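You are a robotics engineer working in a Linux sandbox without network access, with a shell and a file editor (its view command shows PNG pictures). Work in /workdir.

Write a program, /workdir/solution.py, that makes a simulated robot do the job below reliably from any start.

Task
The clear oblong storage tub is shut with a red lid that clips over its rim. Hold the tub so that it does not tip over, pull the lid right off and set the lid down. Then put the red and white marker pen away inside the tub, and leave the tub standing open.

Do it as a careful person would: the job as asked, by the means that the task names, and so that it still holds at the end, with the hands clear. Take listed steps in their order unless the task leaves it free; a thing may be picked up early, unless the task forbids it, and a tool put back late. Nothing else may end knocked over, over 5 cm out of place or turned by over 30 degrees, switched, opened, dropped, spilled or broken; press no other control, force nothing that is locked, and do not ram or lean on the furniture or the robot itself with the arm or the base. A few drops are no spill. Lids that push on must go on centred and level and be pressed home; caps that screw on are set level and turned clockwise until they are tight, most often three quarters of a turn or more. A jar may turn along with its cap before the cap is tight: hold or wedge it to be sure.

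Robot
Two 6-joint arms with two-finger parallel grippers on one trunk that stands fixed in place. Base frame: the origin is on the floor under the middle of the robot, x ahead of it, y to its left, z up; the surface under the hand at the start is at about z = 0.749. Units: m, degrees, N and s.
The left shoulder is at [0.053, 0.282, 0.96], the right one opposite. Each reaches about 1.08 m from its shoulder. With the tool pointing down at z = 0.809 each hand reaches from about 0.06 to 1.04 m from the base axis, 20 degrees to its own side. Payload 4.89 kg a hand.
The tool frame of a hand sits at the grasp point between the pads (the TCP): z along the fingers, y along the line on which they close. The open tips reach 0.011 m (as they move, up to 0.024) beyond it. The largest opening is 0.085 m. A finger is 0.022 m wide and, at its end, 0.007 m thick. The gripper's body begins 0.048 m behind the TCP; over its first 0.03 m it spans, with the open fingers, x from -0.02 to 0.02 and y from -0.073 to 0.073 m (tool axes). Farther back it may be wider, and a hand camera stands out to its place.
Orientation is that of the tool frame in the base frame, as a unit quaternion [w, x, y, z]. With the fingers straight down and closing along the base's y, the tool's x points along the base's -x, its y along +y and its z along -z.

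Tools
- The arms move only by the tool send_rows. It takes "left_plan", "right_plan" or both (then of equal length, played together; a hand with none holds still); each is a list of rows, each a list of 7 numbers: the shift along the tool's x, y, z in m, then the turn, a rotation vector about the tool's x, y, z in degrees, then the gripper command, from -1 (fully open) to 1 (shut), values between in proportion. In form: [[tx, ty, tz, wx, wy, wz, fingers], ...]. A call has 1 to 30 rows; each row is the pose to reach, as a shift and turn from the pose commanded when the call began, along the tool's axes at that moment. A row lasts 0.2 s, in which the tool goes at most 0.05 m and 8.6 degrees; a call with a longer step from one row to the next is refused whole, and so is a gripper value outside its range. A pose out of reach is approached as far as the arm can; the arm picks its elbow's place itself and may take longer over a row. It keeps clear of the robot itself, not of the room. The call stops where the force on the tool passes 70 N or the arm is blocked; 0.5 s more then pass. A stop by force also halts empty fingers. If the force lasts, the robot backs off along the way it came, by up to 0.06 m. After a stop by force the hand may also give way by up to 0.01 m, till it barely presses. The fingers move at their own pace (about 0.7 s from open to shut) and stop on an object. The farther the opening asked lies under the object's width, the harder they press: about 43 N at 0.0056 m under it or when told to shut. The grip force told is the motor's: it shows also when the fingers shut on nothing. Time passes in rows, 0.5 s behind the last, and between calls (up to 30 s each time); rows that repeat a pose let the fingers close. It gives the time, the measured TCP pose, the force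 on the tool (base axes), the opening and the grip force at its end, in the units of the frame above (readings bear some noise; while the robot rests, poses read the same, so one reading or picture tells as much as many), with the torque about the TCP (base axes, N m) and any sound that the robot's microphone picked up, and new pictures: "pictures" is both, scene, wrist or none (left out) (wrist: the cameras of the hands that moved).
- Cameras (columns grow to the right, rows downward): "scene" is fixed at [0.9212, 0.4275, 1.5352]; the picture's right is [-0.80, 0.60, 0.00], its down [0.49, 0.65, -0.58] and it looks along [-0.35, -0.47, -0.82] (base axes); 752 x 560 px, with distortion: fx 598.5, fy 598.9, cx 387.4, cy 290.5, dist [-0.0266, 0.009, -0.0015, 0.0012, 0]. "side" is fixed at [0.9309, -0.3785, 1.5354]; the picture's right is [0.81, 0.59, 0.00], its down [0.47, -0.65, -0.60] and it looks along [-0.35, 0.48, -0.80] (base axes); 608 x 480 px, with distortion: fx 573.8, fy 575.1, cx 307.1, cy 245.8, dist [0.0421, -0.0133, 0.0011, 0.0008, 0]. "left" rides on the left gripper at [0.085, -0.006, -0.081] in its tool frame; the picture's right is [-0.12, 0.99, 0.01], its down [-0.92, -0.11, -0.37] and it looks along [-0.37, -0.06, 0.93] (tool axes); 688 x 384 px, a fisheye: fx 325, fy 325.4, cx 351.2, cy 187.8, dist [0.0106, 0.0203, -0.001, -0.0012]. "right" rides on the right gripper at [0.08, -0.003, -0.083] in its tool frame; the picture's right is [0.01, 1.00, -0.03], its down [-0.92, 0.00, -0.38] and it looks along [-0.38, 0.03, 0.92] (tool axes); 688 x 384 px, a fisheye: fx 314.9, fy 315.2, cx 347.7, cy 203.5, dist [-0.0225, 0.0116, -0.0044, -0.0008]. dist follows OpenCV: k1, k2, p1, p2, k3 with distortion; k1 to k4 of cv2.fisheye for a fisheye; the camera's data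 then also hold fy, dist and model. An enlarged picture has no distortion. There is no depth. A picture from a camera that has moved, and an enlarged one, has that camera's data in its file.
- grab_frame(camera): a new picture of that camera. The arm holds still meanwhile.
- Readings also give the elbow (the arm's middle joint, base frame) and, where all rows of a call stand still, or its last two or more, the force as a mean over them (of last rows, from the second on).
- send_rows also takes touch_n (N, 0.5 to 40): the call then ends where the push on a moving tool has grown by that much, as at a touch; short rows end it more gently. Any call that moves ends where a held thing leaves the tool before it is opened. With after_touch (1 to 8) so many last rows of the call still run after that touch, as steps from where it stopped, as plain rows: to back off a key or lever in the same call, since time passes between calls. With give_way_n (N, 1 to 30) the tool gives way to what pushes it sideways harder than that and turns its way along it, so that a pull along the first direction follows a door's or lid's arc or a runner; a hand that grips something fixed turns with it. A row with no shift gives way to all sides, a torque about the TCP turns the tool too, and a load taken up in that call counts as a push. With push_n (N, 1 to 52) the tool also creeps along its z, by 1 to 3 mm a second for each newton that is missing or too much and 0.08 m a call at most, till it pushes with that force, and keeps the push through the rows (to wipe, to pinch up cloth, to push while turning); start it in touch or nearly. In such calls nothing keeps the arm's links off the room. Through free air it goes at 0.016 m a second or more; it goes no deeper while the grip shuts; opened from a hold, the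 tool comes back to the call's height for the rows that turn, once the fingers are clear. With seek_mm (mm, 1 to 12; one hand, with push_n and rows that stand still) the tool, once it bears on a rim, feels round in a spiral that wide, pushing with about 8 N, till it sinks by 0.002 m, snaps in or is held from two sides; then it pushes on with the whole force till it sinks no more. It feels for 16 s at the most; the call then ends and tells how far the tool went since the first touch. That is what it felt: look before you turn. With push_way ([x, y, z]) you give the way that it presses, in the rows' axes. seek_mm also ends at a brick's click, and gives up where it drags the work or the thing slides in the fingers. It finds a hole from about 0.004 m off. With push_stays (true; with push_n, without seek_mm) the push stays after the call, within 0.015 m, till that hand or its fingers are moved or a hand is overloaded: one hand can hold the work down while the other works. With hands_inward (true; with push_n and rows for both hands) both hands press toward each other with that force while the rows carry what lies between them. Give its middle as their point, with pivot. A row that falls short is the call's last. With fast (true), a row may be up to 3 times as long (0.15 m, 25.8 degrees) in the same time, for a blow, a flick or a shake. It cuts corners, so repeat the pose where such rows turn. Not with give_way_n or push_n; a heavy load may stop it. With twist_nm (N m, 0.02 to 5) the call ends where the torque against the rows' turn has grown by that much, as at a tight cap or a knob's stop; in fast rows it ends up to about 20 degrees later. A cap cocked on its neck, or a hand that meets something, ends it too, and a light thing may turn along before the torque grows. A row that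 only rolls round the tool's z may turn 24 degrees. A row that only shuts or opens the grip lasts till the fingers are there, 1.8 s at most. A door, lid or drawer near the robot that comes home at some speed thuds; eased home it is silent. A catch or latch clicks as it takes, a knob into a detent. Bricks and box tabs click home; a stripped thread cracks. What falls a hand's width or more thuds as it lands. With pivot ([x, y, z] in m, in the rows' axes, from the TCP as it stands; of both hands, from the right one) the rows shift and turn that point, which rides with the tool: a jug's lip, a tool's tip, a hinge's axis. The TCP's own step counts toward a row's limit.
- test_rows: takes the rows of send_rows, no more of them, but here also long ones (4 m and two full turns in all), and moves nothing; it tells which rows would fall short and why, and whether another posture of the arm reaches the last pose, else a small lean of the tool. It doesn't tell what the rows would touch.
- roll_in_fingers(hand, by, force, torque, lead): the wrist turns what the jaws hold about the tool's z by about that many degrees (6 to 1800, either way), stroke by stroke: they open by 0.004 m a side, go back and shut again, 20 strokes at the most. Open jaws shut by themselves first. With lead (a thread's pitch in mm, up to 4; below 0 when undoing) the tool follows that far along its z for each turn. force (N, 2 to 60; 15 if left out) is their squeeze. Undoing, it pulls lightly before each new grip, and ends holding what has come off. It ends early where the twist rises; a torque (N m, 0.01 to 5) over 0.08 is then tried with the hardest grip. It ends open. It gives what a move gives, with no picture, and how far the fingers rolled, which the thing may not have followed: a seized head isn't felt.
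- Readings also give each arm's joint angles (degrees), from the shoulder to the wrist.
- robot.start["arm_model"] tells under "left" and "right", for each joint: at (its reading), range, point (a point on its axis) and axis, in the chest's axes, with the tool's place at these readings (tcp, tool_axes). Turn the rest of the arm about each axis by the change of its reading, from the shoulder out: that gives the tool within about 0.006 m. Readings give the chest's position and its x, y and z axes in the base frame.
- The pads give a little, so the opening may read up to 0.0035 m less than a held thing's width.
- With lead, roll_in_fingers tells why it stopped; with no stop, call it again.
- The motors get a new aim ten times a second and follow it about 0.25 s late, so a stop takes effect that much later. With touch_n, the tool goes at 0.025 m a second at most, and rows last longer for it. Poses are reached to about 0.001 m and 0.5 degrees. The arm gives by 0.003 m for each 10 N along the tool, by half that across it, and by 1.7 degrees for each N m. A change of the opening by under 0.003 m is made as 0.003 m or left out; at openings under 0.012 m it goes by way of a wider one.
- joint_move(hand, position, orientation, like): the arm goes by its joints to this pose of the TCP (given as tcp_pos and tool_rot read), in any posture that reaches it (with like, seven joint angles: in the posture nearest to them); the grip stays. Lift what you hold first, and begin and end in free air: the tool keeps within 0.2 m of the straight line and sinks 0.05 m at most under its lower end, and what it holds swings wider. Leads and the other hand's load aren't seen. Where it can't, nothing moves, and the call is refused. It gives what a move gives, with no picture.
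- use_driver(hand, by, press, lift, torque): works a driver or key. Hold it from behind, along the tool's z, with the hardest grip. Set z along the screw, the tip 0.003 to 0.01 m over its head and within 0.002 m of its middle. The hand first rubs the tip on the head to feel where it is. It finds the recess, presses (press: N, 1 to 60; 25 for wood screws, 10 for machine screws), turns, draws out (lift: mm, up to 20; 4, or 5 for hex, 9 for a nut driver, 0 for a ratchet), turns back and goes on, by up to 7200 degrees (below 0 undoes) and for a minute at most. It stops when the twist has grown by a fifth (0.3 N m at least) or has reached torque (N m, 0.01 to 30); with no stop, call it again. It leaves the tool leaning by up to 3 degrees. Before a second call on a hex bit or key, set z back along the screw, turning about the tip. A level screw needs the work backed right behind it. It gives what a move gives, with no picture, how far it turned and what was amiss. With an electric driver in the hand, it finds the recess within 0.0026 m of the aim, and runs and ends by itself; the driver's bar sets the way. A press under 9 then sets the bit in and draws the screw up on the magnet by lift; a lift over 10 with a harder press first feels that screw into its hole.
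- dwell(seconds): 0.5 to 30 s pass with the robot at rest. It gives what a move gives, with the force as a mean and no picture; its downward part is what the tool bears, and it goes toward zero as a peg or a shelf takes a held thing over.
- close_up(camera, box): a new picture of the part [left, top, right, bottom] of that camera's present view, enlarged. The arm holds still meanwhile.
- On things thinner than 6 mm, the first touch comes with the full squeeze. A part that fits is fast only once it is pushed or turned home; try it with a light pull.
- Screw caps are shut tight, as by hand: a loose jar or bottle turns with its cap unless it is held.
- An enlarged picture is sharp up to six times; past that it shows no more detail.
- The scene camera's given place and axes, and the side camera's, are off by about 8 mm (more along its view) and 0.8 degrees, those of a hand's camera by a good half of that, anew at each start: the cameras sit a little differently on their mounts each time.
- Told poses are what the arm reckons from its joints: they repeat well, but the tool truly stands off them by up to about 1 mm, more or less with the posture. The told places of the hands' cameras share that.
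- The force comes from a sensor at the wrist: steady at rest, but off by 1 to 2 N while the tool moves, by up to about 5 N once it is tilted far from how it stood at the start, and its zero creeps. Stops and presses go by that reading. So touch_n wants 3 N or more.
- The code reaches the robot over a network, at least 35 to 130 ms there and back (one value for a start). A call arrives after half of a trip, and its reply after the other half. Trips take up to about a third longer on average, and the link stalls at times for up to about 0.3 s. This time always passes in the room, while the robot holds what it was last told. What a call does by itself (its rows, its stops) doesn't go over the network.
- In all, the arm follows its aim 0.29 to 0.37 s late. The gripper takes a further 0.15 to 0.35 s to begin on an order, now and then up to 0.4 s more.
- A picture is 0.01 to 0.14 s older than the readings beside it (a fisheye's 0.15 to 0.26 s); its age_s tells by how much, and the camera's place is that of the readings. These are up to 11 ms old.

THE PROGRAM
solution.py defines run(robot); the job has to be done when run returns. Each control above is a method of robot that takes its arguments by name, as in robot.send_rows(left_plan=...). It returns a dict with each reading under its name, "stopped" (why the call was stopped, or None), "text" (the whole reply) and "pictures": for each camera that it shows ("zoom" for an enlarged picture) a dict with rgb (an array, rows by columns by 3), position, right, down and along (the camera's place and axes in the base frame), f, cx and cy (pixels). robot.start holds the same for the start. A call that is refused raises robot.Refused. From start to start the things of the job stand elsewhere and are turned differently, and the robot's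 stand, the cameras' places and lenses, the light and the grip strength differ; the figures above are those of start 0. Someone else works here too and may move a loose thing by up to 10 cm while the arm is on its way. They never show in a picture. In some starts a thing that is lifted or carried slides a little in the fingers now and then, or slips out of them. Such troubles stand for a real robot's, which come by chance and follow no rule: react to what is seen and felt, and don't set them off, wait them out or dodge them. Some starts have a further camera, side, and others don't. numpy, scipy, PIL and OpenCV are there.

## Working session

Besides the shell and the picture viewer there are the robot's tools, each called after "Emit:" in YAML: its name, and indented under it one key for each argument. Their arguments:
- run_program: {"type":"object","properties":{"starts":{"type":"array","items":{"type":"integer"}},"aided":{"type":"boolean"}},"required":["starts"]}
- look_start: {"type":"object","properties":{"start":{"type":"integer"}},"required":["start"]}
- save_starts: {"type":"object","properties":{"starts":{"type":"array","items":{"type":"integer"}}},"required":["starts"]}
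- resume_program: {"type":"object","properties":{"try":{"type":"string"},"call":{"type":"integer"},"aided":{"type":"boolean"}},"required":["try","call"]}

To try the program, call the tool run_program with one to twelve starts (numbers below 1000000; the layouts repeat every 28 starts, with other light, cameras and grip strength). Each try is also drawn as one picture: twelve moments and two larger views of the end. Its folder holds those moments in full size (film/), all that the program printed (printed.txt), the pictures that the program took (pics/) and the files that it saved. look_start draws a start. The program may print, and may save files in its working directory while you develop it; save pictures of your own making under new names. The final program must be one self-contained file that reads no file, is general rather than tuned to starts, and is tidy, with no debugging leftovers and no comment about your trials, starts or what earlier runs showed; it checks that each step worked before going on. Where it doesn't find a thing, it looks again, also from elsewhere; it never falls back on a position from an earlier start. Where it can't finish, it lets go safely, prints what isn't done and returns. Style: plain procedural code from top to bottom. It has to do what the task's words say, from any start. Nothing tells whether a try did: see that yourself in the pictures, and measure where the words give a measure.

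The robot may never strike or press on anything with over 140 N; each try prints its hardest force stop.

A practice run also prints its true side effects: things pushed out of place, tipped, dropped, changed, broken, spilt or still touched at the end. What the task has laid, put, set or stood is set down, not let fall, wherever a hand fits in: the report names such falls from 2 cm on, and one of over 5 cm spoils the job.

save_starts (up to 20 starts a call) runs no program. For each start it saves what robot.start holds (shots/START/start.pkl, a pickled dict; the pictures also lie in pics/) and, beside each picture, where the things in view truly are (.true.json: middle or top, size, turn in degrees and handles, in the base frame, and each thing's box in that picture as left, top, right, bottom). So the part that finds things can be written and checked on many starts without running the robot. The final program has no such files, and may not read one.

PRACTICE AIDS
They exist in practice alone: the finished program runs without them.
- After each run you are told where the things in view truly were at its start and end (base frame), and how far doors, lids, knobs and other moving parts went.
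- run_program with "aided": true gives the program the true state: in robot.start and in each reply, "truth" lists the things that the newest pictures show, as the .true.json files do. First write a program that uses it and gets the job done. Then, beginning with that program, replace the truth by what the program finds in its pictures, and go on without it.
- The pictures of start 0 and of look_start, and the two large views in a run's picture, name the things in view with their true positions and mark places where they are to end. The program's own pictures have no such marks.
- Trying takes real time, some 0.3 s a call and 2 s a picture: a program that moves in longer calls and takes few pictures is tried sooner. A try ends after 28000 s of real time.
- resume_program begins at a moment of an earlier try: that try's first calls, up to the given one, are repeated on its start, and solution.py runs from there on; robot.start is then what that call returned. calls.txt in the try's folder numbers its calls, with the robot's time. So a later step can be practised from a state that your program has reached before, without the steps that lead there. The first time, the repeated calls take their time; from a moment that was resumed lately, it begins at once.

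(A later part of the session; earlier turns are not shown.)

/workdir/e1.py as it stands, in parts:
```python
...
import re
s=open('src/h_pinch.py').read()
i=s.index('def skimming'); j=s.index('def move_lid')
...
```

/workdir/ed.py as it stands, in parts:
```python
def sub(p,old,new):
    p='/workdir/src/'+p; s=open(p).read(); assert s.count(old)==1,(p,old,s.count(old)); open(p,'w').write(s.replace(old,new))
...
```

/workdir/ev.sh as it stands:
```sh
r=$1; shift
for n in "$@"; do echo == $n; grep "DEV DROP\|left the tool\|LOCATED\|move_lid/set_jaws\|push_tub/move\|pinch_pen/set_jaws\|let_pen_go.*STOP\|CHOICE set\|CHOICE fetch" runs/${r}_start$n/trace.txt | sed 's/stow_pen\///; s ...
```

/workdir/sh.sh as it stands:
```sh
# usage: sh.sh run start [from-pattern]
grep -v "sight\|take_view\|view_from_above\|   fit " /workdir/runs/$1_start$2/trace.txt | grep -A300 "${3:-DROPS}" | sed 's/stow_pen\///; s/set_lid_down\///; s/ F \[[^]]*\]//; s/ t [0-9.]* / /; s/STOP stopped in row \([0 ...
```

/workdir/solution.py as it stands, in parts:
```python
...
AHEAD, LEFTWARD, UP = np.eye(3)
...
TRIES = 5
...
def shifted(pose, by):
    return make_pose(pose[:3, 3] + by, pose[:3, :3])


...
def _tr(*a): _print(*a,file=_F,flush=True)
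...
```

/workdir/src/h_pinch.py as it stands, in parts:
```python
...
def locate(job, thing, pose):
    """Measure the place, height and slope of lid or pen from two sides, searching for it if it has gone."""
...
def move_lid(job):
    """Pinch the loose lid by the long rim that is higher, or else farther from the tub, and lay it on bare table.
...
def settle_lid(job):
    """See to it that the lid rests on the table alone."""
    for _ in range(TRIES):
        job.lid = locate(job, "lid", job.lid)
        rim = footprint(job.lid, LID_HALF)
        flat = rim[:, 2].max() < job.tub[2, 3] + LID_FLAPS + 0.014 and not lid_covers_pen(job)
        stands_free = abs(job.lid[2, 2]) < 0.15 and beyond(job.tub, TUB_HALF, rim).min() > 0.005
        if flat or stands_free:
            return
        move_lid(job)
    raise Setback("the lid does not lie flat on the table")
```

Emit:
run_program:
  starts: [150,1,5,6,11,12]
  aided: true

```text
start 150: the program ran to its end; ended at 214 s after 109 calls; force stops 0; side effects: none; picture: runs/062_start150/film.png
truly, at the start (base frame, m): trimmings tub middle [0.868, 0.0, 0.786], turned -50.0 degrees; marker pen middle [0.663, -0.193, 0.765], turned 20.0 degrees; small spray bottle trigger middle [0.729, -0.354, 0.936], turned to -0.0 degrees (shut 0.0, open 20.0); small spray bottle middle [0.757, -0.366, 0.868], turned -22.0 degrees; box lid middle [0.856, -0.269, 0.854], turned -142.0 degrees; gift box middle [0.856, -0.269, 0.805], turned -142.0 degrees; hand vacuum power button middle [0.487, -0.6, 0.908], slid to -0.0 (shut 0.0, open 0.002); kitchen scale tare button middle [0.733, -0.574, 0.775], slid to -0.0 (shut 0.0, open 0.002); hand vacuum middle [0.559, -0.564, 0.831], turned -153.0 degrees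; gold sequin jar cap middle [1.004, -0.29, 0.829], turned -148.0 degrees; sequin dish middle [0.931, -0.485, 0.779], turned -174.0 degrees; gold sequin jar middle [1.004, -0.29, 0.794], turned -148.0 degrees; kitchen scale middle [0.827, -0.612, 0.765], turned -145.0 degrees
truly, at the end (base frame, m): trimmings tub middle [0.868, 0.0, 0.786], turned -50.0 degrees; marker pen middle [0.87, 0.0, 0.769], turned 130.0 degrees; hand vacuum power button middle [0.487, -0.6, 0.908], slid to -0.0 (shut 0.0, open 0.002); hand vacuum middle [0.559, -0.564, 0.831], turned -153.0 degrees; lid middle [0.539, -0.323, 0.769], turned -51.0 degrees; small spray bottle trigger middle [0.729, -0.354, 0.936], turned to -0.0 degrees (shut 0.0, open 20.0)
truly, parts that move: small spray bottle trigger turns from 0 (shut) to 20 (open) degrees: -0 at the start, -0 to -0 on the way, -0 at the end; hand vacuum power button slides from 0 (shut) to 2 (open) mm: -0 at the start, -0 to -0 on the way, -0 at the end; kitchen scale tare button slides from 0 (shut) to 2 (open) mm: -0 at the start, -0 to -0 on the way, -0 at the end; top pedestal drawer slides from 0 (shut) to 455 (open) mm: 0 at the start, 0 to 0 on the way, 0 at the end; ink pad lid turns from 0 (shut) to 178 (open) degrees: -0 at the start, -0 to -0 on the way, -0 at the end
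The lid lies on the table, and the pen is inside the open tub.

start 1: the program ran to its end; ended at 222 s after 109 calls; force stops 0; side effects: none; picture: runs/062_start1/film.png
truly, at the start (base frame, m): trimmings tub middle [0.865, 0.086, 0.785], turned -35.0 degrees; marker pen middle [0.646, -0.158, 0.764], turned -141.0 degrees; small spray bottle trigger middle [0.82, -0.333, 0.935], turned to -0.0 degrees (shut 0.0, open 20.0); hand vacuum power button middle [0.545, -0.561, 0.907], slid to -0.0 (shut 0.0, open 0.002); lid middle [0.865, 0.086, 0.814], turned -35.0 degrees; hand vacuum middle [0.603, -0.507, 0.831], turned -137.0 degrees
truly, at the end (base frame, m): trimmings tub middle [0.865, 0.085, 0.785], turned -35.0 degrees; marker pen middle [0.866, 0.086, 0.768], turned 146.0 degrees; hand vacuum power button middle [0.545, -0.561, 0.907], slid to -0.0 (shut 0.0, open 0.002); hand vacuum middle [0.603, -0.507, 0.831], turned -137.0 degrees; lid middle [0.536, -0.293, 0.768], turned -45.0 degrees
truly, parts that move: small spray bottle trigger turns from 0 (shut) to 20 (open) degrees: -0 at the start, -0 to -0 on the way, -0 at the end; hand vacuum power button slides from 0 (shut) to 2 (open) mm: -0 at the start, -0 to -0 on the way, -0 at the end; kitchen scale tare button slides from 0 (shut) to 2 (open) mm: -0 at the start, -0 to -0 on the way, -0 at the end; top pedestal drawer slides from 0 (shut) to 455 (open) mm: 0 at the start, 0 to 0 on the way, 0 at the end; ink pad lid turns from 0 (shut) to 178 (open) degrees: -0 at the start, -0 to -0 on the way, -0 at the end
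The lid lies on the table, and the pen is inside the open tub.

start 5: the program ran to its end; ended at 280 s after 141 calls; force stops 0; side effects: none; picture: runs/062_start5/film.png
truly, at the start (base frame, m): trimmings tub middle [0.851, 0.104, 0.776], turned -55.0 degrees; marker pen middle [0.639, -0.099, 0.755], turned -84.0 degrees; small spray bottle trigger middle [0.779, -0.252, 0.926], turned to -0.0 degrees (shut 0.0, open 20.0); small spray bottle middle [0.777, -0.282, 0.858], turned -92.0 degrees; box lid middle [0.879, -0.185, 0.839], turned -127.0 degrees; gift box middle [0.879, -0.185, 0.792], turned -127.0 degrees; hand vacuum power button middle [0.542, -0.55, 0.898], slid to -0.0 (shut 0.0, open 0.002); hand vacuum middle [0.598, -0.493, 0.822], turned -134.0 degrees; lid middle [0.851, 0.104, 0.805], turned -55.0 degrees; kitchen scale tare button middle [0.78, -0.473, 0.765], slid to -0.0 (shut 0.0, open 0.002)
truly, at the end (base frame, m): trimmings tub middle [0.852, 0.104, 0.776], turned -55.0 degrees; marker pen middle [0.852, 0.105, 0.759], turned -56.0 degrees; hand vacuum middle [0.598, -0.493, 0.822], turned -134.0 degrees; lid middle [0.569, -0.234, 0.759], turned -45.0 degrees
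truly, parts that move: small spray bottle trigger turns from 0 (shut) to 20 (open) degrees: -0 at the start, -0 to -0 on the way, -0 at the end; hand vacuum power button slides from 0 (shut) to 2 (open) mm: -0 at the start, -0 to -0 on the way, -0 at the end; kitchen scale tare button slides from 0 (shut) to 2 (open) mm: -0 at the start, -0 to -0 on the way, -0 at the end; top pedestal drawer slides from 0 (shut) to 455 (open) mm: 0 at the start, 0 to 0 on the way, 0 at the end; ink pad lid turns from 0 (shut) to 178 (open) degrees: -0 at the start, -0 to -0 on the way, -0 at the end; glue gun power key slides from 0 (shut) to 2 (open) mm: -0 at the start, -0 to -0 on the way, -0 at the end
The lid lies on the table, and the pen is inside the open tub.

start 6: the program ran to its end; ended at 243 s after 125 calls; force stops 0; side effects: none; picture: runs/062_start6/film.png
truly, at the start (base frame, m): trimmings tub middle [0.81, 0.124, 0.778], turned -59.0 degrees; marker pen middle [0.545, -0.082, 0.757], turned -164.0 degrees; small spray bottle trigger middle [0.7, -0.276, 0.928], turned to -0.0 degrees (shut 0.0, open 20.0); small spray bottle middle [0.695, -0.306, 0.86], turned -101.0 degrees; box lid middle [0.848, -0.209, 0.843], turned -122.0 degrees; lid middle [0.81, 0.124, 0.807], turned -59.0 degrees; gift box middle [0.848, -0.209, 0.795], turned -122.0 degrees; hand vacuum power button middle [0.512, -0.524, 0.9], slid to -0.0 (shut 0.0, open 0.002); hand vacuum middle [0.544, -0.45, 0.823], turned -113.0 degrees; kitchen scale tare button middle [0.74, -0.452, 0.767], slid to -0.0 (shut 0.0, open 0.002); gold sequin jar cap middle [0.942, -0.099, 0.821], turned -171.0 degrees; gold sequin jar middle [0.942, -0.099, 0.786], turned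 -171.0 degrees
truly, at the end (base frame, m): trimmings tub middle [0.809, 0.123, 0.778], turned -59.0 degrees; marker pen middle [0.812, 0.123, 0.76], turned 122.0 degrees; hand vacuum power button middle [0.512, -0.524, 0.9], slid to -0.0 (shut 0.0, open 0.002); hand vacuum middle [0.544, -0.45, 0.823], turned -113.0 degrees; lid middle [0.445, -0.297, 0.761], turned -45.0 degrees; small spray bottle trigger middle [0.7, -0.276, 0.928], turned to -0.0 degrees (shut 0.0, open 20.0); small spray bottle middle [0.695, -0.306, 0.86], turned -101.0 degrees
truly, parts that move: small spray bottle trigger turns from 0 (shut) to 20 (open) degrees: -0 at the start, -0 to -0 on the way, -0 at the end; hand vacuum power button slides from 0 (shut) to 2 (open) mm: -0 at the start, -0 to -0 on the way, -0 at the end; kitchen scale tare button slides from 0 (shut) to 2 (open) mm: -0 at the start, -0 to -0 on the way, -0 at the end; top pedestal drawer slides from 0 (shut) to 455 (open) mm: 0 at the start, 0 to 0 on the way, 0 at the end; ink pad lid turns from 0 (shut) to 178 (open) degrees: -0 at the start, -0 to -0 on the way, -0 at the end
The lid lies on the table, and the pen is inside the open tub.

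start 11: the program ran to its end; ended at 172 s after 85 calls; force stops 0; side effects: none; picture: runs/062_start11/film.png
truly, at the start (base frame, m): trimmings tub middle [0.828, 0.121, 0.788], turned -60.0 degrees; marker pen middle [0.584, -0.1, 0.766], turned 72.0 degrees; small spray bottle trigger middle [0.745, -0.229, 0.938], turned to -0.0 degrees (shut 0.0, open 20.0); small spray bottle middle [0.756, -0.258, 0.87], turned -69.0 degrees; hand vacuum power button middle [0.491, -0.521, 0.909], slid to -0.0 (shut 0.0, open 0.002); box lid middle [0.874, -0.187, 0.855], turned -149.0 degrees; hand vacuum middle [0.558, -0.477, 0.833], turned -147.0 degrees; lid middle [0.828, 0.121, 0.817], turned -60.0 degrees
truly, at the end (base frame, m): trimmings tub middle [0.828, 0.122, 0.788], turned -60.0 degrees; marker pen middle [0.831, 0.121, 0.77], turned 120.0 degrees; hand vacuum power button middle [0.491, -0.521, 0.909], slid to -0.0 (shut 0.0, open 0.002); hand vacuum middle [0.558, -0.477, 0.833], turned -147.0 degrees; lid middle [0.553, -0.315, 0.771], turned -136.0 degrees; small spray bottle trigger middle [0.745, -0.229, 0.938], turned to -0.0 degrees (shut 0.0, open 20.0)
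truly, parts that move: small spray bottle trigger turns from 0 (shut) to 20 (open) degrees: -0 at the start, -0 to -0 on the way, -0 at the end; hand vacuum power button slides from 0 (shut) to 2 (open) mm: -0 at the start, -0 to -0 on the way, -0 at the end; top pedestal drawer slides from 0 (shut) to 455 (open) mm: 0 at the start, 0 to 0 on the way, 0 at the end; ink pad lid turns from 0 (shut) to 178 (open) degrees: -0 at the start, -0 to -0 on the way, -0 at the end
The lid lies on the table, and the pen is inside the open tub.

start 12: the program ran to its end; ended at 190 s after 94 calls; force stops 0; side effects: none; picture: runs/062_start12/film.png
truly, at the start (base frame, m): trimmings tub middle [0.856, 0.216, 0.79], turned -42.0 degrees; marker pen middle [0.597, -0.089, 0.769], turned -130.0 degrees; small spray bottle trigger middle [0.806, -0.189, 0.94], turned to -0.0 degrees (shut 0.0, open 20.0); small spray bottle middle [0.833, -0.204, 0.872], turned -29.0 degrees; hand vacuum power button middle [0.604, -0.474, 0.912], slid to -0.0 (shut 0.0, open 0.002); hand vacuum middle [0.639, -0.402, 0.836], turned -116.0 degrees; box lid middle [0.946, -0.047, 0.852], turned -129.0 degrees; kitchen scale tare button middle [0.808, -0.376, 0.779], slid to -0.0 (shut 0.0, open 0.002)
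truly, at the end (base frame, m): trimmings tub middle [0.857, 0.216, 0.79], turned -42.0 degrees; marker pen middle [0.86, 0.217, 0.773], turned 138.0 degrees; hand vacuum power button middle [0.604, -0.474, 0.912], slid to -0.0 (shut 0.0, open 0.002); hand vacuum middle [0.639, -0.402, 0.836], turned -116.0 degrees
truly, parts that move: small spray bottle trigger turns from 0 (shut) to 20 (open) degrees: -0 at the start, -0 to -0 on the way, -0 at the end; hand vacuum power button slides from 0 (shut) to 2 (open) mm: -0 at the start, -0 to -0 on the way, -0 at the end; kitchen scale tare button slides from 0 (shut) to 2 (open) mm: -0 at the start, -0 to -0 on the way, -0 at the end; ink pad lid turns from 0 (shut) to 178 (open) degrees: -0 at the start, -0 to -0 on the way, -0 at the end; top pedestal drawer slides from 0 (shut) to 455 (open) mm: 0 at the start, 0 to 0 on the way, 0 at the end
The lid lies on the table, and the pen is inside the open tub.
```

```bash
cd /workdir && sh ev.sh 062 150 1 5 6 11 12; grep -A3 "check_lid" runs/062_*/trace.txt | cut -c1-170
```

```text
== 150
     CHOICE set the lid down [0.44, 0.12, -75.0] room 0.028 1.7s
36 lay_lid/move r [0.5896, -0.1981, 0.8434] w 0.0 STOP DEV DROP 
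     lid [0.689, -0.18, 0.776] -85.0 tilt 8 z [0.753, 0.798]
60 settle_lid/move_lid/set_jaws l [0.6473, -0.184, 0.8079] w 0.0124  
     CHOICE set the lid down [0.46, 0.12, 0.0] room 0.026 0.2s
63 settle_lid/move_lid/set_jaws l [0.5051, -0.349, 0.799] w 0.0355  
     lid [0.539, -0.323, 0.769] -51.0 tilt 3 z [0.756, 0.783]
     pen [0.658, -0.194, 0.765] 20.0 tilt 0 z [0.756, 0.774]
87 pinch_pen/set_jaws l [0.6575, -0.1933, 0.7795] w 0.0163  
92 put_pen_in/let_pen_go/move l [0.868, -0.0003, 0.794] w 0.0163 TOUCH 20
     pen [0.87, 0.0, 0.769] 130.0 tilt 0 z [0.76, 0.778]
== 1
     CHOICE set the lid down [0.54, 0.12, -90.0] room 0.030 2.1s
36 lay_lid/move r [0.5985, -0.1574, 0.8405] w 0.0 STOP DEV DROP 
     lid [0.682, -0.149, 0.774] -86.0 tilt 8 z [0.755, 0.792]
60 settle_lid/move_lid/set_jaws l [0.6412, -0.1519, 0.807] w 0.0124  
     CHOICE set the lid down [0.5, 0.12, 0.0] room 0.026 0.1s
63 settle_lid/move_lid/set_jaws l [0.5054, -0.3218, 0.8027] w 0.036  
     lid [0.536, -0.293, 0.768] -45.0 tilt 3 z [0.755, 0.782]
     pen [0.642, -0.16, 0.764] -141.0 tilt 0 z [0.755, 0.773]
87 pinch_pen/set_jaws l [0.642, -0.1605, 0.7788] w 0.0164  
92 put_pen_in/let_pen_go/move l [0.8647, 0.0862, 0.7929] w 0.0164 TOUCH 20
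     pen [0.866, 0.086, 0.768] 146.0 tilt 0 z [0.759, 0.777]
== 5
     CHOICE set the lid down [0.48, 0.12, -75.0] room 0.023 1.7s
38 lay_lid/move r [0.576, -0.1198, 0.8328] w 0.0 STOP DEV DROP 
     lid [0.671, -0.12, 0.766] -91.0 tilt 12 z [0.745, 0.787]
61 settle_lid/move_lid/set_jaws l [0.6306, -0.1201, 0.7975] w 0.0119  
     CHOICE set the lid down [0.44, 0.12, 0.0] room 0.025 0.1s
62 settle_lid/move_lid/move l [0.5618, -0.2293, 0.8402] w 0.0 STOP stopped in row 13 (left hand): the held thing le
63 settle_lid/move_lid/set_jaws l [0.5618, -0.2295, 0.8402] w 0.036  
     lid [0.64, -0.174, 0.765] -68.0 tilt 11 z [0.745, 0.786]
76 settle_lid/move_lid/set_jaws l [0.678, -0.1593, 0.7981] w 0.0119  
     CHOICE set the lid down [0.44, 0.12, 0.0] room 0.025 0.1s
77 settle_lid/move_lid/move l [0.6645, -0.1659, 0.839] w 0.0 STOP stopped in row 5 (left hand): the held thing left
78 settle_lid/move_lid/set_jaws l [0.6643, -0.1662, 0.8392] w 0.036  
     lid [0.644, -0.174, 0.766] -70.0 tilt 12 z [0.745, 0.787]
91 settle_lid/move_lid/set_jaws l [0.6824, -0.1603, 0.7982] w 0.0119  
     CHOICE set the lid down [0.44, 0.12, 0.0] room 0.023 0.1s
94 settle_lid/move_lid/set_jaws l [0.5981, -0.2045, 0.7926] w 0.036  
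     lid [0.569, -0.234, 0.759] -45.0 tilt 3 z [0.746, 0.773]
     pen [0.662, -0.094, 0.755] -85.0 tilt 126 z [0.741, 0.77]
118 pinch_pen/set_jaws l [0.6604, -0.0942, 0.77] w 0.0166  
123 put_pen_in/let_pen_go/move l [0.8504, 0.1048, 0.7845] w 0.0166 TOUCH 20
     pen [0.852, 0.105, 0.759] -56.0 tilt 126 z [0.745, 0.774]
== 6
     CHOICE set the lid down [0.48, 0.13, -75.0] room 0.020 1.1s
37 lay_lid/move r [0.5363, -0.0864, 0.8328] w 0.0 STOP DEV DROP 
     lid [0.624, -0.084, 0.766] -92.0 tilt 9 z [0.746, 0.786]
61 settle_lid/move_lid/set_jaws l [0.5826, -0.0841, 0.8007] w 0.0124  
     CHOICE set the lid down [0.56, 0.12, 0.0] room 0.026 0.4s
62 settle_lid/move_lid/move l [0.5558, -0.1235, 0.8422] w 0.0 STOP stopped in row 7 (left hand): the held thing lef
63 settle_lid/move_lid/set_jaws l [0.5556, -0.1236, 0.8423] w 0.036  
     lid [0.587, -0.097, 0.766] -101.0 tilt 9 z [0.747, 0.786]
76 settle_lid/move_lid/set_jaws l [0.5462, -0.0903, 0.8006] w 0.0124  
     CHOICE set the lid down [0.56, 0.12, 0.0] room 0.026 0.4s
79 settle_lid/move_lid/set_jaws l [0.414, -0.3279, 0.792] w 0.036  
     lid [0.445, -0.297, 0.761] -45.0 tilt 3 z [0.748, 0.775]
     pen [0.54, -0.08, 0.756] -165.0 tilt 18 z [0.744, 0.768]
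103 pinch_pen/set_jaws l [0.5402, -0.081, 0.7718] w 0.0163  
108 put_pen_in/let_pen_go/move l [0.8096, 0.1208, 0.786] w 0.0163 TOUCH 20
     pen [0.812, 0.123, 0.76] 122.0 tilt 18 z [0.748, 0.772]
== 11
     CHOICE set the lid down [0.5, 0.19, -90.0] room 0.027 1.8s
     pen [0.584, -0.1, 0.766] 72.0 tilt 0 z [0.757, 0.775]
65 pinch_pen/set_jaws l [0.5815, -0.1, 0.7809] w 0.0163  
70 put_pen_in/let_pen_go/move l [0.8298, 0.1192, 0.7945] w 0.0163 TOUCH 20
     pen [0.831, 0.121, 0.77] 120.0 tilt 0 z [0.761, 0.779]
== 12
     CHOICE set the lid down [0.54, 0.19, -90.0] room 0.016 1.8s
36 lay_lid/move r [0.6039, -0.0735, 0.8467] w 0.0 STOP DEV DROP 
     lid [0.703, -0.074, 0.773] -81.0 tilt 3 z [0.76, 0.787]
     pen [0.597, -0.089, 0.769] -130.0 tilt 0 z [0.76, 0.778]
71 pinch_pen/set_jaws l [0.5986, -0.0897, 0.7845] w 0.0164  
76 put_pen_in/let_pen_go/move l [0.8588, 0.2165, 0.7983] w 0.0164 TOUCH 20
     pen [0.86, 0.217, 0.773] 138.0 tilt 0 z [0.764, 0.782]
runs/062_start1/trace.txt:107 check_lid/look/take_view scene
runs/062_start1/trace.txt-     sight lid 0.96 [ 0.5314 -0.3112  0.7605] yaw 130.3 pitch 0.0 | true [0.536, -0.293, 0.768] -45.0 tilt 3 z [0.755, 0.782]
--
runs/062_start11/trace.txt:85 check_lid/look/take_view scene
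runs/062_start11/trace.txt-     sight lid 0.84 [ 0.5601 -0.3101  0.7629] yaw 44.3 pitch 0.0 | true [0.553, -0.315, 0.771] -136.0 tilt 3 z [0.757, 0.784]
--
runs/062_start12/trace.txt:91 check_lid/look/take_view scene
runs/062_start12/trace.txt-     sight lid 0.62 [ 0.701  -0.0686  0.7655] yaw 98.1 pitch 0.0 | true [0.703, -0.074, 0.773] -81.0 tilt 3 z [0.76, 0.787]
runs/062_start12/trace.txt:92 check_lid/look/take_view side
runs/062_start12/trace.txt-     sight lid 0.98 [ 0.7116 -0.0654  0.7655] yaw 96.4 pitch 0.0 | true [0.703, -0.074, 0.773] -81.0 tilt 3 z [0.76, 0.787]
--
runs/062_start150/trace.txt:107 check_lid/look/take_view scene
runs/062_start150/trace.txt-     sight lid 0.92 [ 0.5361 -0.3208  0.7615] yaw 122.8 pitch 0.0 | true [0.539, -0.323, 0.769] -51.0 tilt 3 z [0.756, 0.783]
--
runs/062_start5/trace.txt:138 check_lid/look/take_view scene
runs/062_start5/trace.txt-     sight lid 0.57 None | true [0.569, -0.234, 0.759] -45.0 tilt 3 z [0.746, 0.773]
runs/062_start5/trace.txt:139 check_lid/look/take_view side
runs/062_start5/trace.txt-     sight lid 1.00 [ 0.5756 -0.2393  0.7515] yaw 130.5 pitch 0.0 | true [0.569, -0.234, 0.759] -45.0 tilt 3 z [0.746, 0.773]
--
runs/062_start6/trace.txt:123 check_lid/look/take_view scene
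runs/062_start6/trace.txt-     sight lid 0.98 [ 0.4499 -0.2959  0.7524] yaw 131.4 pitch 0.0 | true [0.445, -0.297, 0.761] -45.0 tilt 3 z [0.748, 0.775]
```

```bash
cd /workdir && grep -H "move_lid/set_jaws\|move_lid.*held thing" runs/0[3-6]*/trace.txt | sed 's/trace.txt//; s/runs.//; s/set_lid_down.//; s/ F \[[^]]*\]//' | cut -c1-190 | grep -v "w 0.03[56]"; sh sh.sh 062 5 "DEV DROP" | head -60
```

```text
062_start1/:60 settle_lid/move_lid/set_jaws l t 127.2 [0.6412, -0.1519, 0.807] w 0.0124  
062_start150/:60 settle_lid/move_lid/set_jaws l t 123.8 [0.6473, -0.184, 0.8079] w 0.0124  
062_start5/:61 settle_lid/move_lid/set_jaws l t 122.3 [0.6306, -0.1201, 0.7975] w 0.0119  
062_start5/:62 settle_lid/move_lid/move l t 125.6 [0.5618, -0.2293, 0.8402] w 0.0 STOP stopped in row 13 (left hand): the held thing left the tool; the commanded pose is now the measured one
062_start5/:76 settle_lid/move_lid/set_jaws l t 155.0 [0.678, -0.1593, 0.7981] w 0.0119  
062_start5/:77 settle_lid/move_lid/move l t 156.6 [0.6645, -0.1659, 0.839] w 0.0 STOP stopped in row 5 (left hand): the held thing left the tool; the commanded pose is now the measured one [
062_start5/:91 settle_lid/move_lid/set_jaws l t 185.1 [0.6824, -0.1603, 0.7982] w 0.0119  
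062_start6/:61 settle_lid/move_lid/set_jaws l t 123.0 [0.5826, -0.0841, 0.8007] w 0.0124  
062_start6/:62 settle_lid/move_lid/move l t 125.2 [0.5558, -0.1235, 0.8422] w 0.0 STOP stopped in row 7 (left hand): the held thing left the tool; the commanded pose is now the measured one 
062_start6/:76 settle_lid/move_lid/set_jaws l t 151.1 [0.5462, -0.0903, 0.8006] w 0.0124  
38 lay_lid/move r [0.576, -0.1198, 0.8328] w 0.0 STOP DEV DROP 
39 withdraw_opener/unclamp/move r [0.5871, -0.1197, 0.8484] w 0.036  
40 withdraw_opener/unclamp/travel/move r [0.5475, -0.1213, 0.8473] w 0.036  
41 withdraw_opener/move r [0.5467, -0.1212, 0.9259] w 0.036  
42 withdraw_opener/set_jaws r [0.5466, -0.1212, 0.9258] w 0.0853  
43 withdraw_opener/look_down/swing_to r [0.4688, -0.0345, 1.0376] w 0.0853  
46 withdraw_opener/rest/swing_to r [0.3897, -0.4198, 1.1002] w 0.0853  
48 release_tub/leave_tub/set_jaws l [0.8225, 0.1448, 0.7664] w 0.0853  
49 release_tub/leave_tub/travel/move l [0.7793, 0.2058, 0.7664] w 0.0853  
50 release_tub/leave_tub/travel/move l [0.768, 0.2224, 0.926] w 0.0853  
     LOCATED lid [ 0.6692 -0.1206  0.7574] yaw 89.3 pitch -1.9 tilt 12 | true [0.671, -0.12, 0.766] -91.0 tilt 12 z [0.745, 0.787]
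     CHOICE reach down to a loose thing ['left', 1.0, 0.0, 0.0, 0.0] room 0.020 0.0s
57 settle_lid/move_lid/hover_over/swing_to l [0.6418, -0.1299, 0.9148] w 0.0853  
59 settle_lid/move_lid/hover_over/travel/move l [0.631, -0.119, 0.8254] w 0.0364  
60 settle_lid/move_lid/reach_down/move l [0.6305, -0.12, 0.7956] w 0.0364  
61 settle_lid/move_lid/set_jaws l [0.6306, -0.1201, 0.7975] w 0.0119  
     CHOICE set the lid down [0.44, 0.12, 0.0] room 0.025 0.1s
62 settle_lid/move_lid/move l [0.5618, -0.2293, 0.8402] w 0.0 STOP stopped in row 13 (left hand): the held thing left the tool; the commanded pose is now the measure
63 settle_lid/move_lid/set_jaws l [0.5618, -0.2295, 0.8402] w 0.036  
64 settle_lid/move_lid/rise_open/move l [0.5537, -0.2213, 0.8951] w 0.036  
65 settle_lid/move_lid/rise_open/set_jaws l [0.5537, -0.2214, 0.8951] w 0.085  
     LOCATED lid [ 0.6411 -0.1746  0.7575] yaw 112.0 pitch -1.9 tilt 11 | true [0.64, -0.174, 0.765] -68.0 tilt 11 z [0.745, 0.786]
     CHOICE reach down to a loose thing ['left', 1.0, 0.0, 0.0, 0.0] room 0.020 0.0s
72 settle_lid/move_lid/hover_over/swing_to l [0.6445, -0.1278, 0.9148] w 0.085  
74 settle_lid/move_lid/hover_over/travel/move l [0.6764, -0.1591, 0.8249] w 0.0364  
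75 settle_lid/move_lid/reach_down/move l [0.6772, -0.159, 0.796] w 0.0364  
76 settle_lid/move_lid/set_jaws l [0.678, -0.1593, 0.7981] w 0.0119  
     CHOICE set the lid down [0.44, 0.12, 0.0] room 0.025 0.1s
77 settle_lid/move_lid/move l [0.6645, -0.1659, 0.839] w 0.0 STOP stopped in row 5 (left hand): the held thing left the tool; the commanded pose is now the measured 
78 settle_lid/move_lid/set_jaws l [0.6643, -0.1662, 0.8392] w 0.036  
79 settle_lid/move_lid/rise_open/move l [0.6352, -0.1376, 0.8954] w 0.036  
80 settle_lid/move_lid/rise_open/set_jaws l [0.6352, -0.1377, 0.8953] w 0.0853  
     LOCATED lid [ 0.6453 -0.174   0.7578] yaw 109.7 pitch -2.0 tilt 12 | true [0.644, -0.174, 0.766] -70.0 tilt 12 z [0.745, 0.787]
     CHOICE reach down to a loose thing ['left', 1.0, 0.0, 0.0, 0.0] room 0.020 0.0s
87 settle_lid/move_lid/hover_over/swing_to l [0.6463, -0.1262, 0.9149] w 0.0853  
89 settle_lid/move_lid/hover_over/travel/move l [0.681, -0.1598, 0.8251] w 0.0356  
90 settle_lid/move_lid/reach_down/move l [0.6821, -0.1601, 0.7964] w 0.0356  
91 settle_lid/move_lid/set_jaws l [0.6824, -0.1603, 0.7982] w 0.0119  
     CHOICE set the lid down [0.44, 0.12, 0.0] room 0.023 0.1s
92 settle_lid/move_lid/move l [0.5971, -0.2046, 0.8394] w 0.0119  
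93 settle_lid/move_lid/move l [0.5982, -0.2045, 0.7925] w 0.0119 TOUCH 18
94 settle_lid/move_lid/set_jaws l [0.5981, -0.2045, 0.7926] w 0.036  
95 settle_lid/move_lid/rise_open/move l [0.5835, -0.19, 0.8959] w 0.036  
96 settle_lid/move_lid/rise_open/set_jaws l [0.5835, -0.1901, 0.8958] w 0.085  
     LOCATED lid [ 0.5687 -0.2347  0.7511] yaw 135.0 pitch -3.5 tilt 4 | true [0.569, -0.234, 0.759] -45.0 tilt 3 z [0.746, 0.773]
     LOCATED pen [ 0.6606 -0.0947  0.7545] yaw -84.8 pitch 0.8 tilt 1 | true [0.662, -0.094, 0.755] -85.0 tilt 126 z [0.741, 0.77]
     CHOICE reach down to a loose thing ['left', 1.0, 0.0, 0.0, 0.0] room 0.020 0.0s
112 advance_pen/pinch_pen/hover_over/swing_to l [0.6691, -0.1035, 0.8898] w 0.085  
114 advance_pen/pinch_pen/hover_over/travel/move l [0.661, -0.0943, 0.7991] w 0.036  
     close [ 0.6606 -0.0947  0.7545] yaw -84.8 pitch 0.0 | true [0.662, -0.094, 0.755] -85.0 tilt 126 z [0.741, 0.77]
116 advance_pen/pinch_pen/reach_down/move l [0.6604, -0.0943, 0.7696] w 0.036  
     close [ 0.6606 -0.0952  0.7545] yaw -84.8 pitch 0.0 | true [0.662, -0.094, 0.755] -85.0 tilt 126 z [0.741, 0.77]
118 advance_pen/pinch_pen/set_jaws l [0.6604, -0.0942, 0.77] w 0.0166  
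     CHOICE bring the pen to the tub [4.0, 1.0] room 0.022 0.0s
119 advance_pen/put_pen_in/move l [0.8245, 0.0752, 0.8578] w 0.0166  
120 advance_pen/put_pen_in/move l [0.8501, 0.104, 0.8586] w 0.0166  
     close [0.8508 0.1028 0.8432] yaw -54.9 pitch 3.6 | true [0.852, 0.104, 0.844] -55.0 tilt 125 z [0.826, 0.862]
122 advance_pen/put_pen_in/move l [0.8496, 0.105, 0.8143] w 0.0166  
123 advance_pen/put_pen_in/let_pen_go/move l [0.8504, 0.1048, 0.7845] w 0.0166 TOUCH 20
124 advance_pen/put_pen_in/let_pen_go/move l [0.8501, 0.1046, 0.7863] w 0.023  
```

```bash
cd /workdir && ls runs | sed 's/_start.*//' | uniq | tr '\n' ' '; echo; ls runs/*/trace.txt | wc -l; ls -d runs/*_start5 runs/*_start6; ls; grep -H "move_lid/set_jaws\|held thing left" runs/*/trace.txt old*/*/trace.txt 2>/dev/null| sed 's/trace.txt//; s/runs.//; s/set_lid_down.//; s/ F \[[^]]*\]//' | cut -c1-150 | grep -v "w 0.03[56]" | head -70
```

```text
002 003 004 005 006 007 008 009 010 011 012 013 014 015 016 017 018 019 020 021 022 023 024 025 026 027 028 029 030 031 032 033 034 035 036 037 038 039 040 041 042 043 044 045 046 047 048 049 050 051 052 053 054 055 056 057 058 059 060 061 062 
110
runs/002_start5
runs/003_start5
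runs/004_start5
runs/013_start6
runs/015_start5
runs/015_start6
runs/016_start6
runs/017_start6
runs/062_start5
runs/062_start6
arm.py
build.py
cam.py
dev.py
e1.py
ed.py
ev.sh
exp.py
exp_head.py
files.txt
hook_cramp.py
hook_drop.py
hook_far.py
hook_over.py
hook_pinch.py
hook_tub.py
kin.py
lib0.py
m0.png
m1.png
mont.py
pen.sh
pics
res3.pkl
res4.pkl
res8.pkl
runs
seq.py
sh.sh
shots
solution.py
src
src_v1
src_v2
src_v3
src_v4
src_v5
start0
t.py
t10.py
t11.py
t12.py
t13.py
t14.py
t15.py
t16.py
t17.py
t18.py
t2.py
t3.py
t4.py
t5.py
t6.py
t7.py
t8.py
t9.py
tr.py
trace.txt
v1.py
v2.py
v3.py
v4.py
v5.py
017_start29/:79 stow_pen/lower_pen/aim_pen/move l t 153.2 [0.7772, -0.0204, 0.8632] w 0.0 STOP stopped in row 6 (left hand): the held thing left the t
017_start29/:98 stow_pen/lower_pen/aim_pen/move l t 184.8 [0.792, -0.0033, 0.8643] w 0.0 STOP stopped in row 5 (left hand): the held thing left the to
020_start10/:56 settle_lid/move_lid/set_jaws l t 112.0 [0.844, -0.0193, 0.8573] w 0.0124  
020_start10/:86 stow_pen/put_pen_in/move l t 179.4 [0.7378, -0.1247, 0.8206] w 0.0 STOP stopped in row 28 (left hand): the held thing left the tool; t
020_start28/:58 settle_lid/move_lid/set_jaws l t 109.8 [0.8088, 0.1133, 0.8401] w 0.0148  
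020_start28/:260 stow_pen/pick_pen_up/move_lid/set_jaws l t 568.5 [0.7903, 0.0433, 0.7952] w 0.0  
020_start28/:291 stow_pen/pick_pen_up/move_lid/set_jaws l t 617.3 [0.7314, -0.0154, 0.7925] w 0.0 STOP stopped in row 2 (left hand): the held thing le
020_start31/:54 settle_lid/move_lid/set_jaws l t 106.8 [0.7891, 0.1881, 0.8565] w 0.0124  
021_start28/:58 settle_lid/move_lid/set_jaws l t 112.6 [0.8082, 0.114, 0.8402] w 0.0148  
021_start32/:84 stow_pen/pick_pen_up/move_lid/set_jaws l t 160.2 [0.8168, 0.0195, 0.8553] w 0.0  
021_start32/:97 stow_pen/pick_pen_up/settle_lid/move_lid/set_jaws l t 185.2 [0.846, 0.0506, 0.8453] w 0.0135  
021_start32/:98 stow_pen/pick_pen_up/settle_lid/move_lid/move l t 190.0 [0.7587, -0.0743, 0.8821] w 0.0 STOP stopped in row 22 (left hand): the held t
021_start35/:61 settle_lid/move_lid/set_jaws l t 118.7 [0.8612, 0.1031, 0.8389] w 0.0221  
022_start40/:90 stow_pen/put_pen_in/move l t 188.1 [0.6731, -0.0357, 0.8198] w 0.0 STOP stopped in row 26 (left hand): the held thing left the tool; t
023_start59/:67 stow_pen/advance_pen/bring_pen_nearer/move r t 124.7 [0.5278, -0.1002, 0.8204] w 0.0 STOP stopped in row 5 (right hand): the held thin
023_start59/:88 stow_pen/advance_pen/put_pen_in/move l t 166.8 [0.5642, -0.1079, 0.8177] w 0.0 STOP stopped in row 29 (left hand): the held thing left
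025_start62/:59 settle_lid/move_lid/set_jaws l t 124.1 [0.7809, 0.0743, 0.7906] w 0.0152  
025_start63/:59 settle_lid/move_lid/set_jaws l t 119.5 [0.8784, 0.1665, 0.8517] w 0.012  
025_start64/:59 settle_lid/move_lid/set_jaws l t 116.3 [0.821, 0.09, 0.8517] w 0.0204  
025_start64/:60 settle_lid/move_lid/move l t 120.1 [0.7606, -0.0062, 0.8343] w 0.0 STOP stopped in row 15 (left hand): the held thing left the tool; t
025_start68/:61 settle_lid/move_lid/set_jaws l t 113.0 [0.8383, 0.1664, 0.8475] w 0.0168  
025_start68/:62 settle_lid/move_lid/move l t 114.8 [0.818, 0.1434, 0.8819] w 0.0 STOP stopped in row 6 (left hand): the held thing left the tool; the 
025_start68/:76 settle_lid/move_lid/set_jaws l t 139.2 [0.8316, 0.1671, 0.8478] w 0.0168  
026_start62/:58 settle_lid/move_lid/set_jaws l t 124.8 [0.7706, 0.0896, 0.8372] w 0.0156  
026_start62/:87 stow_pen/advance_pen/put_pen_in/move l t 194.7 [0.5893, -0.1272, 0.8074] w 0.0 STOP stopped in row 11 (left hand): the held thing left
026_start62/:106 stow_pen/advance_pen/put_pen_in/move l t 229.3 [0.5815, -0.1365, 0.8089] w 0.0 STOP stopped in row 9 (left hand): the held thing left
026_start62/:125 stow_pen/advance_pen/put_pen_in/move l t 266.0 [0.64, -0.0686, 0.8085] w 0.0 STOP stopped in row 21 (left hand): the held thing left 
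026_start68/:62 settle_lid/move_lid/set_jaws l t 123.0 [0.834, 0.1721, 0.8485] w 0.0164  
026_start89/:59 settle_lid/move_lid/set_jaws l t 113.0 [0.8735, 0.1192, 0.8445] w 0.0122  
030_start17/:64 stow_pen/advance_pen/bring_pen_nearer/move l t 126.1 [0.7211, -0.0755, 0.8428] w 0.0 STOP stopped in row 16 (left hand): the held thin
030_start45/:86 stow_pen/advance_pen/put_pen_in/move l t 176.3 [0.7987, 0.0015, 0.8433] w 0.0 STOP stopped in row 15 (left hand): the held thing left 
030_start73/:72 stow_pen/advance_pen/bring_pen_nearer/move l t 141.9 [0.7721, -0.1321, 0.8077] w 0.0 STOP stopped in row 6 (left hand): the held thing
030_start73/:106 stow_pen/advance_pen/bring_pen_nearer/move l t 203.2 [0.858, -0.0857, 0.8223] w 0.0 STOP stopped in row 5 (left hand): the held thing
033_start19/:33 pull_lid_off/move r t 57.0 [0.822, 0.0154, 0.8261] w 0.0 STOP stopped in row 6 (right hand): the held thing left the tool; the command
033_start19/:39 pull_lid_off/move r t 73.3 [0.8216, 0.0154, 0.8269] w 0.0 STOP stopped in row 8 (right hand): the held thing left the tool; the comman
033_start19/:45 pull_lid_off/move r t 89.9 [0.821, 0.015, 0.8271] w 0.0 STOP stopped in row 7 (right hand): the held thing left the tool; the commande
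033_start19/:51 pull_lid_off/move r t 106.1 [0.8217, 0.015, 0.8267] w 0.0 STOP stopped in row 7 (right hand): the held thing left the tool; the comman
033_start19/:57 pull_lid_off/move r t 121.9 [0.8217, 0.0148, 0.8268] w 0.0 STOP stopped in row 7 (right hand): the held thing left the tool; the comma
033_start50/:102 stow_pen/advance_pen/put_pen_in/move l t 195.1 [0.7686, -0.0747, 0.8168] w 0.0 STOP stopped in row 22 (left hand): the held thing lef
040_start51/:103 stow_pen/advance_pen/put_pen_in/move l t 194.8 [0.5273, 0.3073, 0.8086] w 0.0 STOP stopped in row 9 (left hand): the held thing left 
041_start50/:58 lay_lid/move r t 116.4 [0.8866, 0.0147, 0.8692] w 0.0 STOP stopped in row 5 (left hand): the held thing left the tool; the commanded p
045_start50/:90 stow_pen/advance_pen/put_pen_in/move l t 184.6 [0.7765, -0.0778, 0.8309] w 0.0 STOP stopped in row 17 (left hand): the held thing left
046_start50/:106 stow_pen/advance_pen/put_pen_in/move l t 212.1 [0.7458, -0.1032, 0.8183] w 0.0 STOP stopped in row 14 (left hand): the held thing lef
057_start133/:67 stow_pen/advance_pen/bring_pen_nearer/move l t 133.9 [0.696, -0.1473, 0.8131] w 0.0 STOP stopped in row 6 (left hand): the held thing
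058_start133/:68 stow_pen/advance_pen/bring_pen_nearer/move l t 133.9 [0.6362, -0.1237, 0.8139] w 0.0 STOP stopped in row 10 (left hand): the held thi
062_start1/:60 settle_lid/move_lid/set_jaws l t 127.2 [0.6412, -0.1519, 0.807] w 0.0124  
062_start150/:60 settle_lid/move_lid/set_jaws l t 123.8 [0.6473, -0.184, 0.8079] w 0.0124  
062_start5/:61 settle_lid/move_lid/set_jaws l t 122.3 [0.6306, -0.1201, 0.7975] w 0.0119  
062_start5/:62 settle_lid/move_lid/move l t 125.6 [0.5618, -0.2293, 0.8402] w 0.0 STOP stopped in row 13 (left hand): the held thing left the tool; th
062_start5/:76 settle_lid/move_lid/set_jaws l t 155.0 [0.678, -0.1593, 0.7981] w 0.0119  
062_start5/:77 settle_lid/move_lid/move l t 156.6 [0.6645, -0.1659, 0.839] w 0.0 STOP stopped in row 5 (left hand): the held thing left the tool; the 
062_start5/:91 settle_lid/move_lid/set_jaws l t 185.1 [0.6824, -0.1603, 0.7982] w 0.0119  
062_start6/:61 settle_lid/move_lid/set_jaws l t 123.0 [0.5826, -0.0841, 0.8007] w 0.0124  
062_start6/:62 settle_lid/move_lid/move l t 125.2 [0.5558, -0.1235, 0.8422] w 0.0 STOP stopped in row 7 (left hand): the held thing left the tool; the
062_start6/:76 settle_lid/move_lid/set_jaws l t 151.1 [0.5462, -0.0903, 0.8006] w 0.0124  
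```

```bash
cd /workdir && python - <<'E'
from ed import *
sub('h_pinch.py','''    for _ in range(TRIES):
        job.lid = locate(job, "lid", job.lid)''','''    for _ in range(2 * TRIES):
        job.lid = locate(job, "lid", job.lid)''')
E
cat > hook_flip.py <<'E'


_skim,_settle=skimming,settle_lid
_H=[0.05]
def skimming(job,*a):
    w=_skim(job,*a)
    return [shifted(p,_H[0]*UP) for p in w] if _sys._getframe(1).f_code.co_name=='lay_lid' else w
def settle_lid(job):
    _settle(job)
    if _H[0]:
        _H[0]=0; move_lid(job); _settle(job)
def _PLAN(g):
    _H[0]=g.uniform(0.02,0.06); _tr('H',_H); return [['lay_lid/move', int(g.integers(9,16))]]
E
cat src/*.py hook_flip.py > solution.py
```

```text
(no output)
```

Emit:
run_program:
  starts: [133,3,11,12]
  aided: true

```text
start 133: the program ran to its end; ended at 285 s after 143 calls; force stops 0; side effects: none; picture: runs/063_start133/film.png
truly, at the start (base frame, m): trimmings tub middle [0.85, 0.185, 0.778], turned -54.0 degrees; marker pen middle [0.743, -0.159, 0.757], turned -146.0 degrees; small spray bottle trigger middle [0.783, -0.239, 0.928], turned to -0.0 degrees (shut 0.0, open 20.0); small spray bottle middle [0.812, -0.25, 0.86], turned -20.0 degrees; hand vacuum power button middle [0.606, -0.489, 0.9], slid to -0.0 (shut 0.0, open 0.002); lid middle [0.85, 0.185, 0.807], turned -54.0 degrees; hand vacuum middle [0.628, -0.411, 0.824], turned -106.0 degrees; box lid middle [0.935, -0.098, 0.838], turned -164.0 degrees; kitchen scale tare button middle [0.822, -0.392, 0.767], slid to -0.0 (shut 0.0, open 0.002); gift box middle [0.935, -0.098, 0.793], turned -164.0 degrees
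truly, at the end (base frame, m): trimmings tub middle [0.85, 0.184, 0.778], turned -55.0 degrees; marker pen middle [0.848, 0.18, 0.762], turned -55.0 degrees; hand vacuum power button middle [0.606, -0.489, 0.9], slid to -0.0 (shut 0.0, open 0.002); hand vacuum middle [0.628, -0.411, 0.824], turned -106.0 degrees
truly, parts that move: small spray bottle trigger turns from 0 (shut) to 20 (open) degrees: -0 at the start, -0 to -0 on the way, -0 at the end; hand vacuum power button slides from 0 (shut) to 2 (open) mm: -0 at the start, -0 to -0 on the way, -0 at the end; kitchen scale tare button slides from 0 (shut) to 2 (open) mm: -0 at the start, -0 to -0 on the way, -0 at the end; top pedestal drawer slides from 0 (shut) to 455 (open) mm: 0 at the start, 0 to 0 on the way, 0 at the end
The lid lies on the table, and the pen is inside the open tub.

start 3: the program ran to its end; ended at 210 s after 108 calls; force stops 0; side effects: none; picture: runs/063_start3/film.png
truly, at the start (base frame, m): trimmings tub middle [0.817, 0.216, 0.787], turned -47.0 degrees; marker pen middle [0.529, -0.155, 0.766], turned -80.0 degrees; small spray bottle trigger middle [0.805, -0.169, 0.937], turned to -0.0 degrees (shut 0.0, open 20.0); hand vacuum power button middle [0.55, -0.4, 0.909], slid to -0.0 (shut 0.0, open 0.002); lid middle [0.817, 0.216, 0.816], turned -47.0 degrees; small spray bottle middle [0.82, -0.196, 0.869], turned -62.0 degrees; hand vacuum middle [0.62, -0.36, 0.833], turned -150.0 degrees; box lid middle [0.867, -0.059, 0.851], turned -140.0 degrees; gift box middle [0.867, -0.059, 0.804], turned -140.0 degrees
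truly, at the end (base frame, m): trimmings tub middle [0.817, 0.216, 0.787], turned -47.0 degrees; marker pen middle [0.82, 0.216, 0.77], turned 133.0 degrees; hand vacuum power button middle [0.55, -0.4, 0.909], slid to -0.0 (shut 0.0, open 0.002); hand vacuum middle [0.62, -0.36, 0.833], turned -150.0 degrees
truly, parts that move: small spray bottle trigger turns from 0 (shut) to 20 (open) degrees: -0 at the start, -0 to -0 on the way, -0 at the end; hand vacuum power button slides from 0 (shut) to 2 (open) mm: -0 at the start, -0 to -0 on the way, -0 at the end; kitchen scale tare button slides from 0 (shut) to 2 (open) mm: -0 at the start, -0 to -0 on the way, -0 at the end; ink pad lid turns from 0 (shut) to 178 (open) degrees: -0 at the start, -0 to -0 on the way, -0 at the end; top pedestal drawer slides from 0 (shut) to 455 (open) mm: 0 at the start, 0 to 0 on the way, 0 at the end
The lid lies on the table, and the pen is inside the open tub.

start 11: the program ran to its end; ended at 232 s after 120 calls; force stops 0; side effects: none; picture: runs/063_start11/film.png
truly, at the start (base frame, m): trimmings tub middle [0.828, 0.121, 0.788], turned -60.0 degrees; marker pen middle [0.584, -0.1, 0.766], turned 72.0 degrees; small spray bottle trigger middle [0.745, -0.229, 0.938], turned to -0.0 degrees (shut 0.0, open 20.0); small spray bottle middle [0.756, -0.258, 0.87], turned -69.0 degrees; hand vacuum power button middle [0.491, -0.521, 0.909], slid to -0.0 (shut 0.0, open 0.002); box lid middle [0.874, -0.187, 0.855], turned -149.0 degrees; hand vacuum middle [0.558, -0.477, 0.833], turned -147.0 degrees; lid middle [0.828, 0.121, 0.817], turned -60.0 degrees
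truly, at the end (base frame, m): trimmings tub middle [0.829, 0.121, 0.788], turned -60.0 degrees; marker pen middle [0.832, 0.12, 0.77], turned 120.0 degrees; hand vacuum power button middle [0.491, -0.521, 0.909], slid to -0.0 (shut 0.0, open 0.002); hand vacuum middle [0.558, -0.477, 0.833], turned -147.0 degrees; small spray bottle trigger middle [0.745, -0.229, 0.938], turned to -0.0 degrees (shut 0.0, open 20.0)
truly, parts that move: small spray bottle trigger turns from 0 (shut) to 20 (open) degrees: -0 at the start, -0 to -0 on the way, -0 at the end; hand vacuum power button slides from 0 (shut) to 2 (open) mm: -0 at the start, -0 to -0 on the way, -0 at the end; kitchen scale tare button slides from 0 (shut) to 2 (open) mm: -0 at the start, -0 to -0 on the way, -0 at the end; ink pad lid turns from 0 (shut) to 178 (open) degrees: -0 at the start, -0 to -0 on the way, -0 at the end; top pedestal drawer slides from 0 (shut) to 455 (open) mm: 0 at the start, 0 to 0 on the way, 0 at the end; glue gun trigger slides from 0 (shut) to 11 (open) mm: -0 at the start, -0 to -0 on the way, -0 at the end
The lid lies on the table, and the pen is inside the open tub.

start 12: the program ran to its end; ended at 215 s after 108 calls; force stops 0; side effects: none; picture: runs/063_start12/film.png
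truly, at the start (base frame, m): trimmings tub middle [0.856, 0.216, 0.79], turned -42.0 degrees; marker pen middle [0.597, -0.089, 0.769], turned -130.0 degrees; small spray bottle trigger middle [0.806, -0.189, 0.94], turned to -0.0 degrees (shut 0.0, open 20.0); small spray bottle middle [0.833, -0.204, 0.872], turned -29.0 degrees; hand vacuum power button middle [0.604, -0.474, 0.912], slid to -0.0 (shut 0.0, open 0.002); hand vacuum middle [0.639, -0.402, 0.836], turned -116.0 degrees; box lid middle [0.946, -0.047, 0.852], turned -129.0 degrees; kitchen scale tare button middle [0.808, -0.376, 0.779], slid to -0.0 (shut 0.0, open 0.002)
truly, at the end (base frame, m): trimmings tub middle [0.863, 0.224, 0.79], turned -51.0 degrees; marker pen middle [0.861, 0.225, 0.773], turned -50.0 degrees; hand vacuum power button middle [0.604, -0.474, 0.912], slid to -0.0 (shut 0.0, open 0.002); hand vacuum middle [0.639, -0.402, 0.836], turned -116.0 degrees
truly, parts that move: small spray bottle trigger turns from 0 (shut) to 20 (open) degrees: -0 at the start, -0 to -0 on the way, -0 at the end; hand vacuum power button slides from 0 (shut) to 2 (open) mm: -0 at the start, -0 to -0 on the way, -0 at the end; kitchen scale tare button slides from 0 (shut) to 2 (open) mm: -0 at the start, -0 to -0 on the way, -0 at the end; ink pad lid turns from 0 (shut) to 178 (open) degrees: -0 at the start, -0 to -0 on the way, -0 at the end; top pedestal drawer slides from 0 (shut) to 455 (open) mm: 0 at the start, 0 to 0 on the way, 0 at the end
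The lid lies on the table, and the pen is inside the open tub.
```

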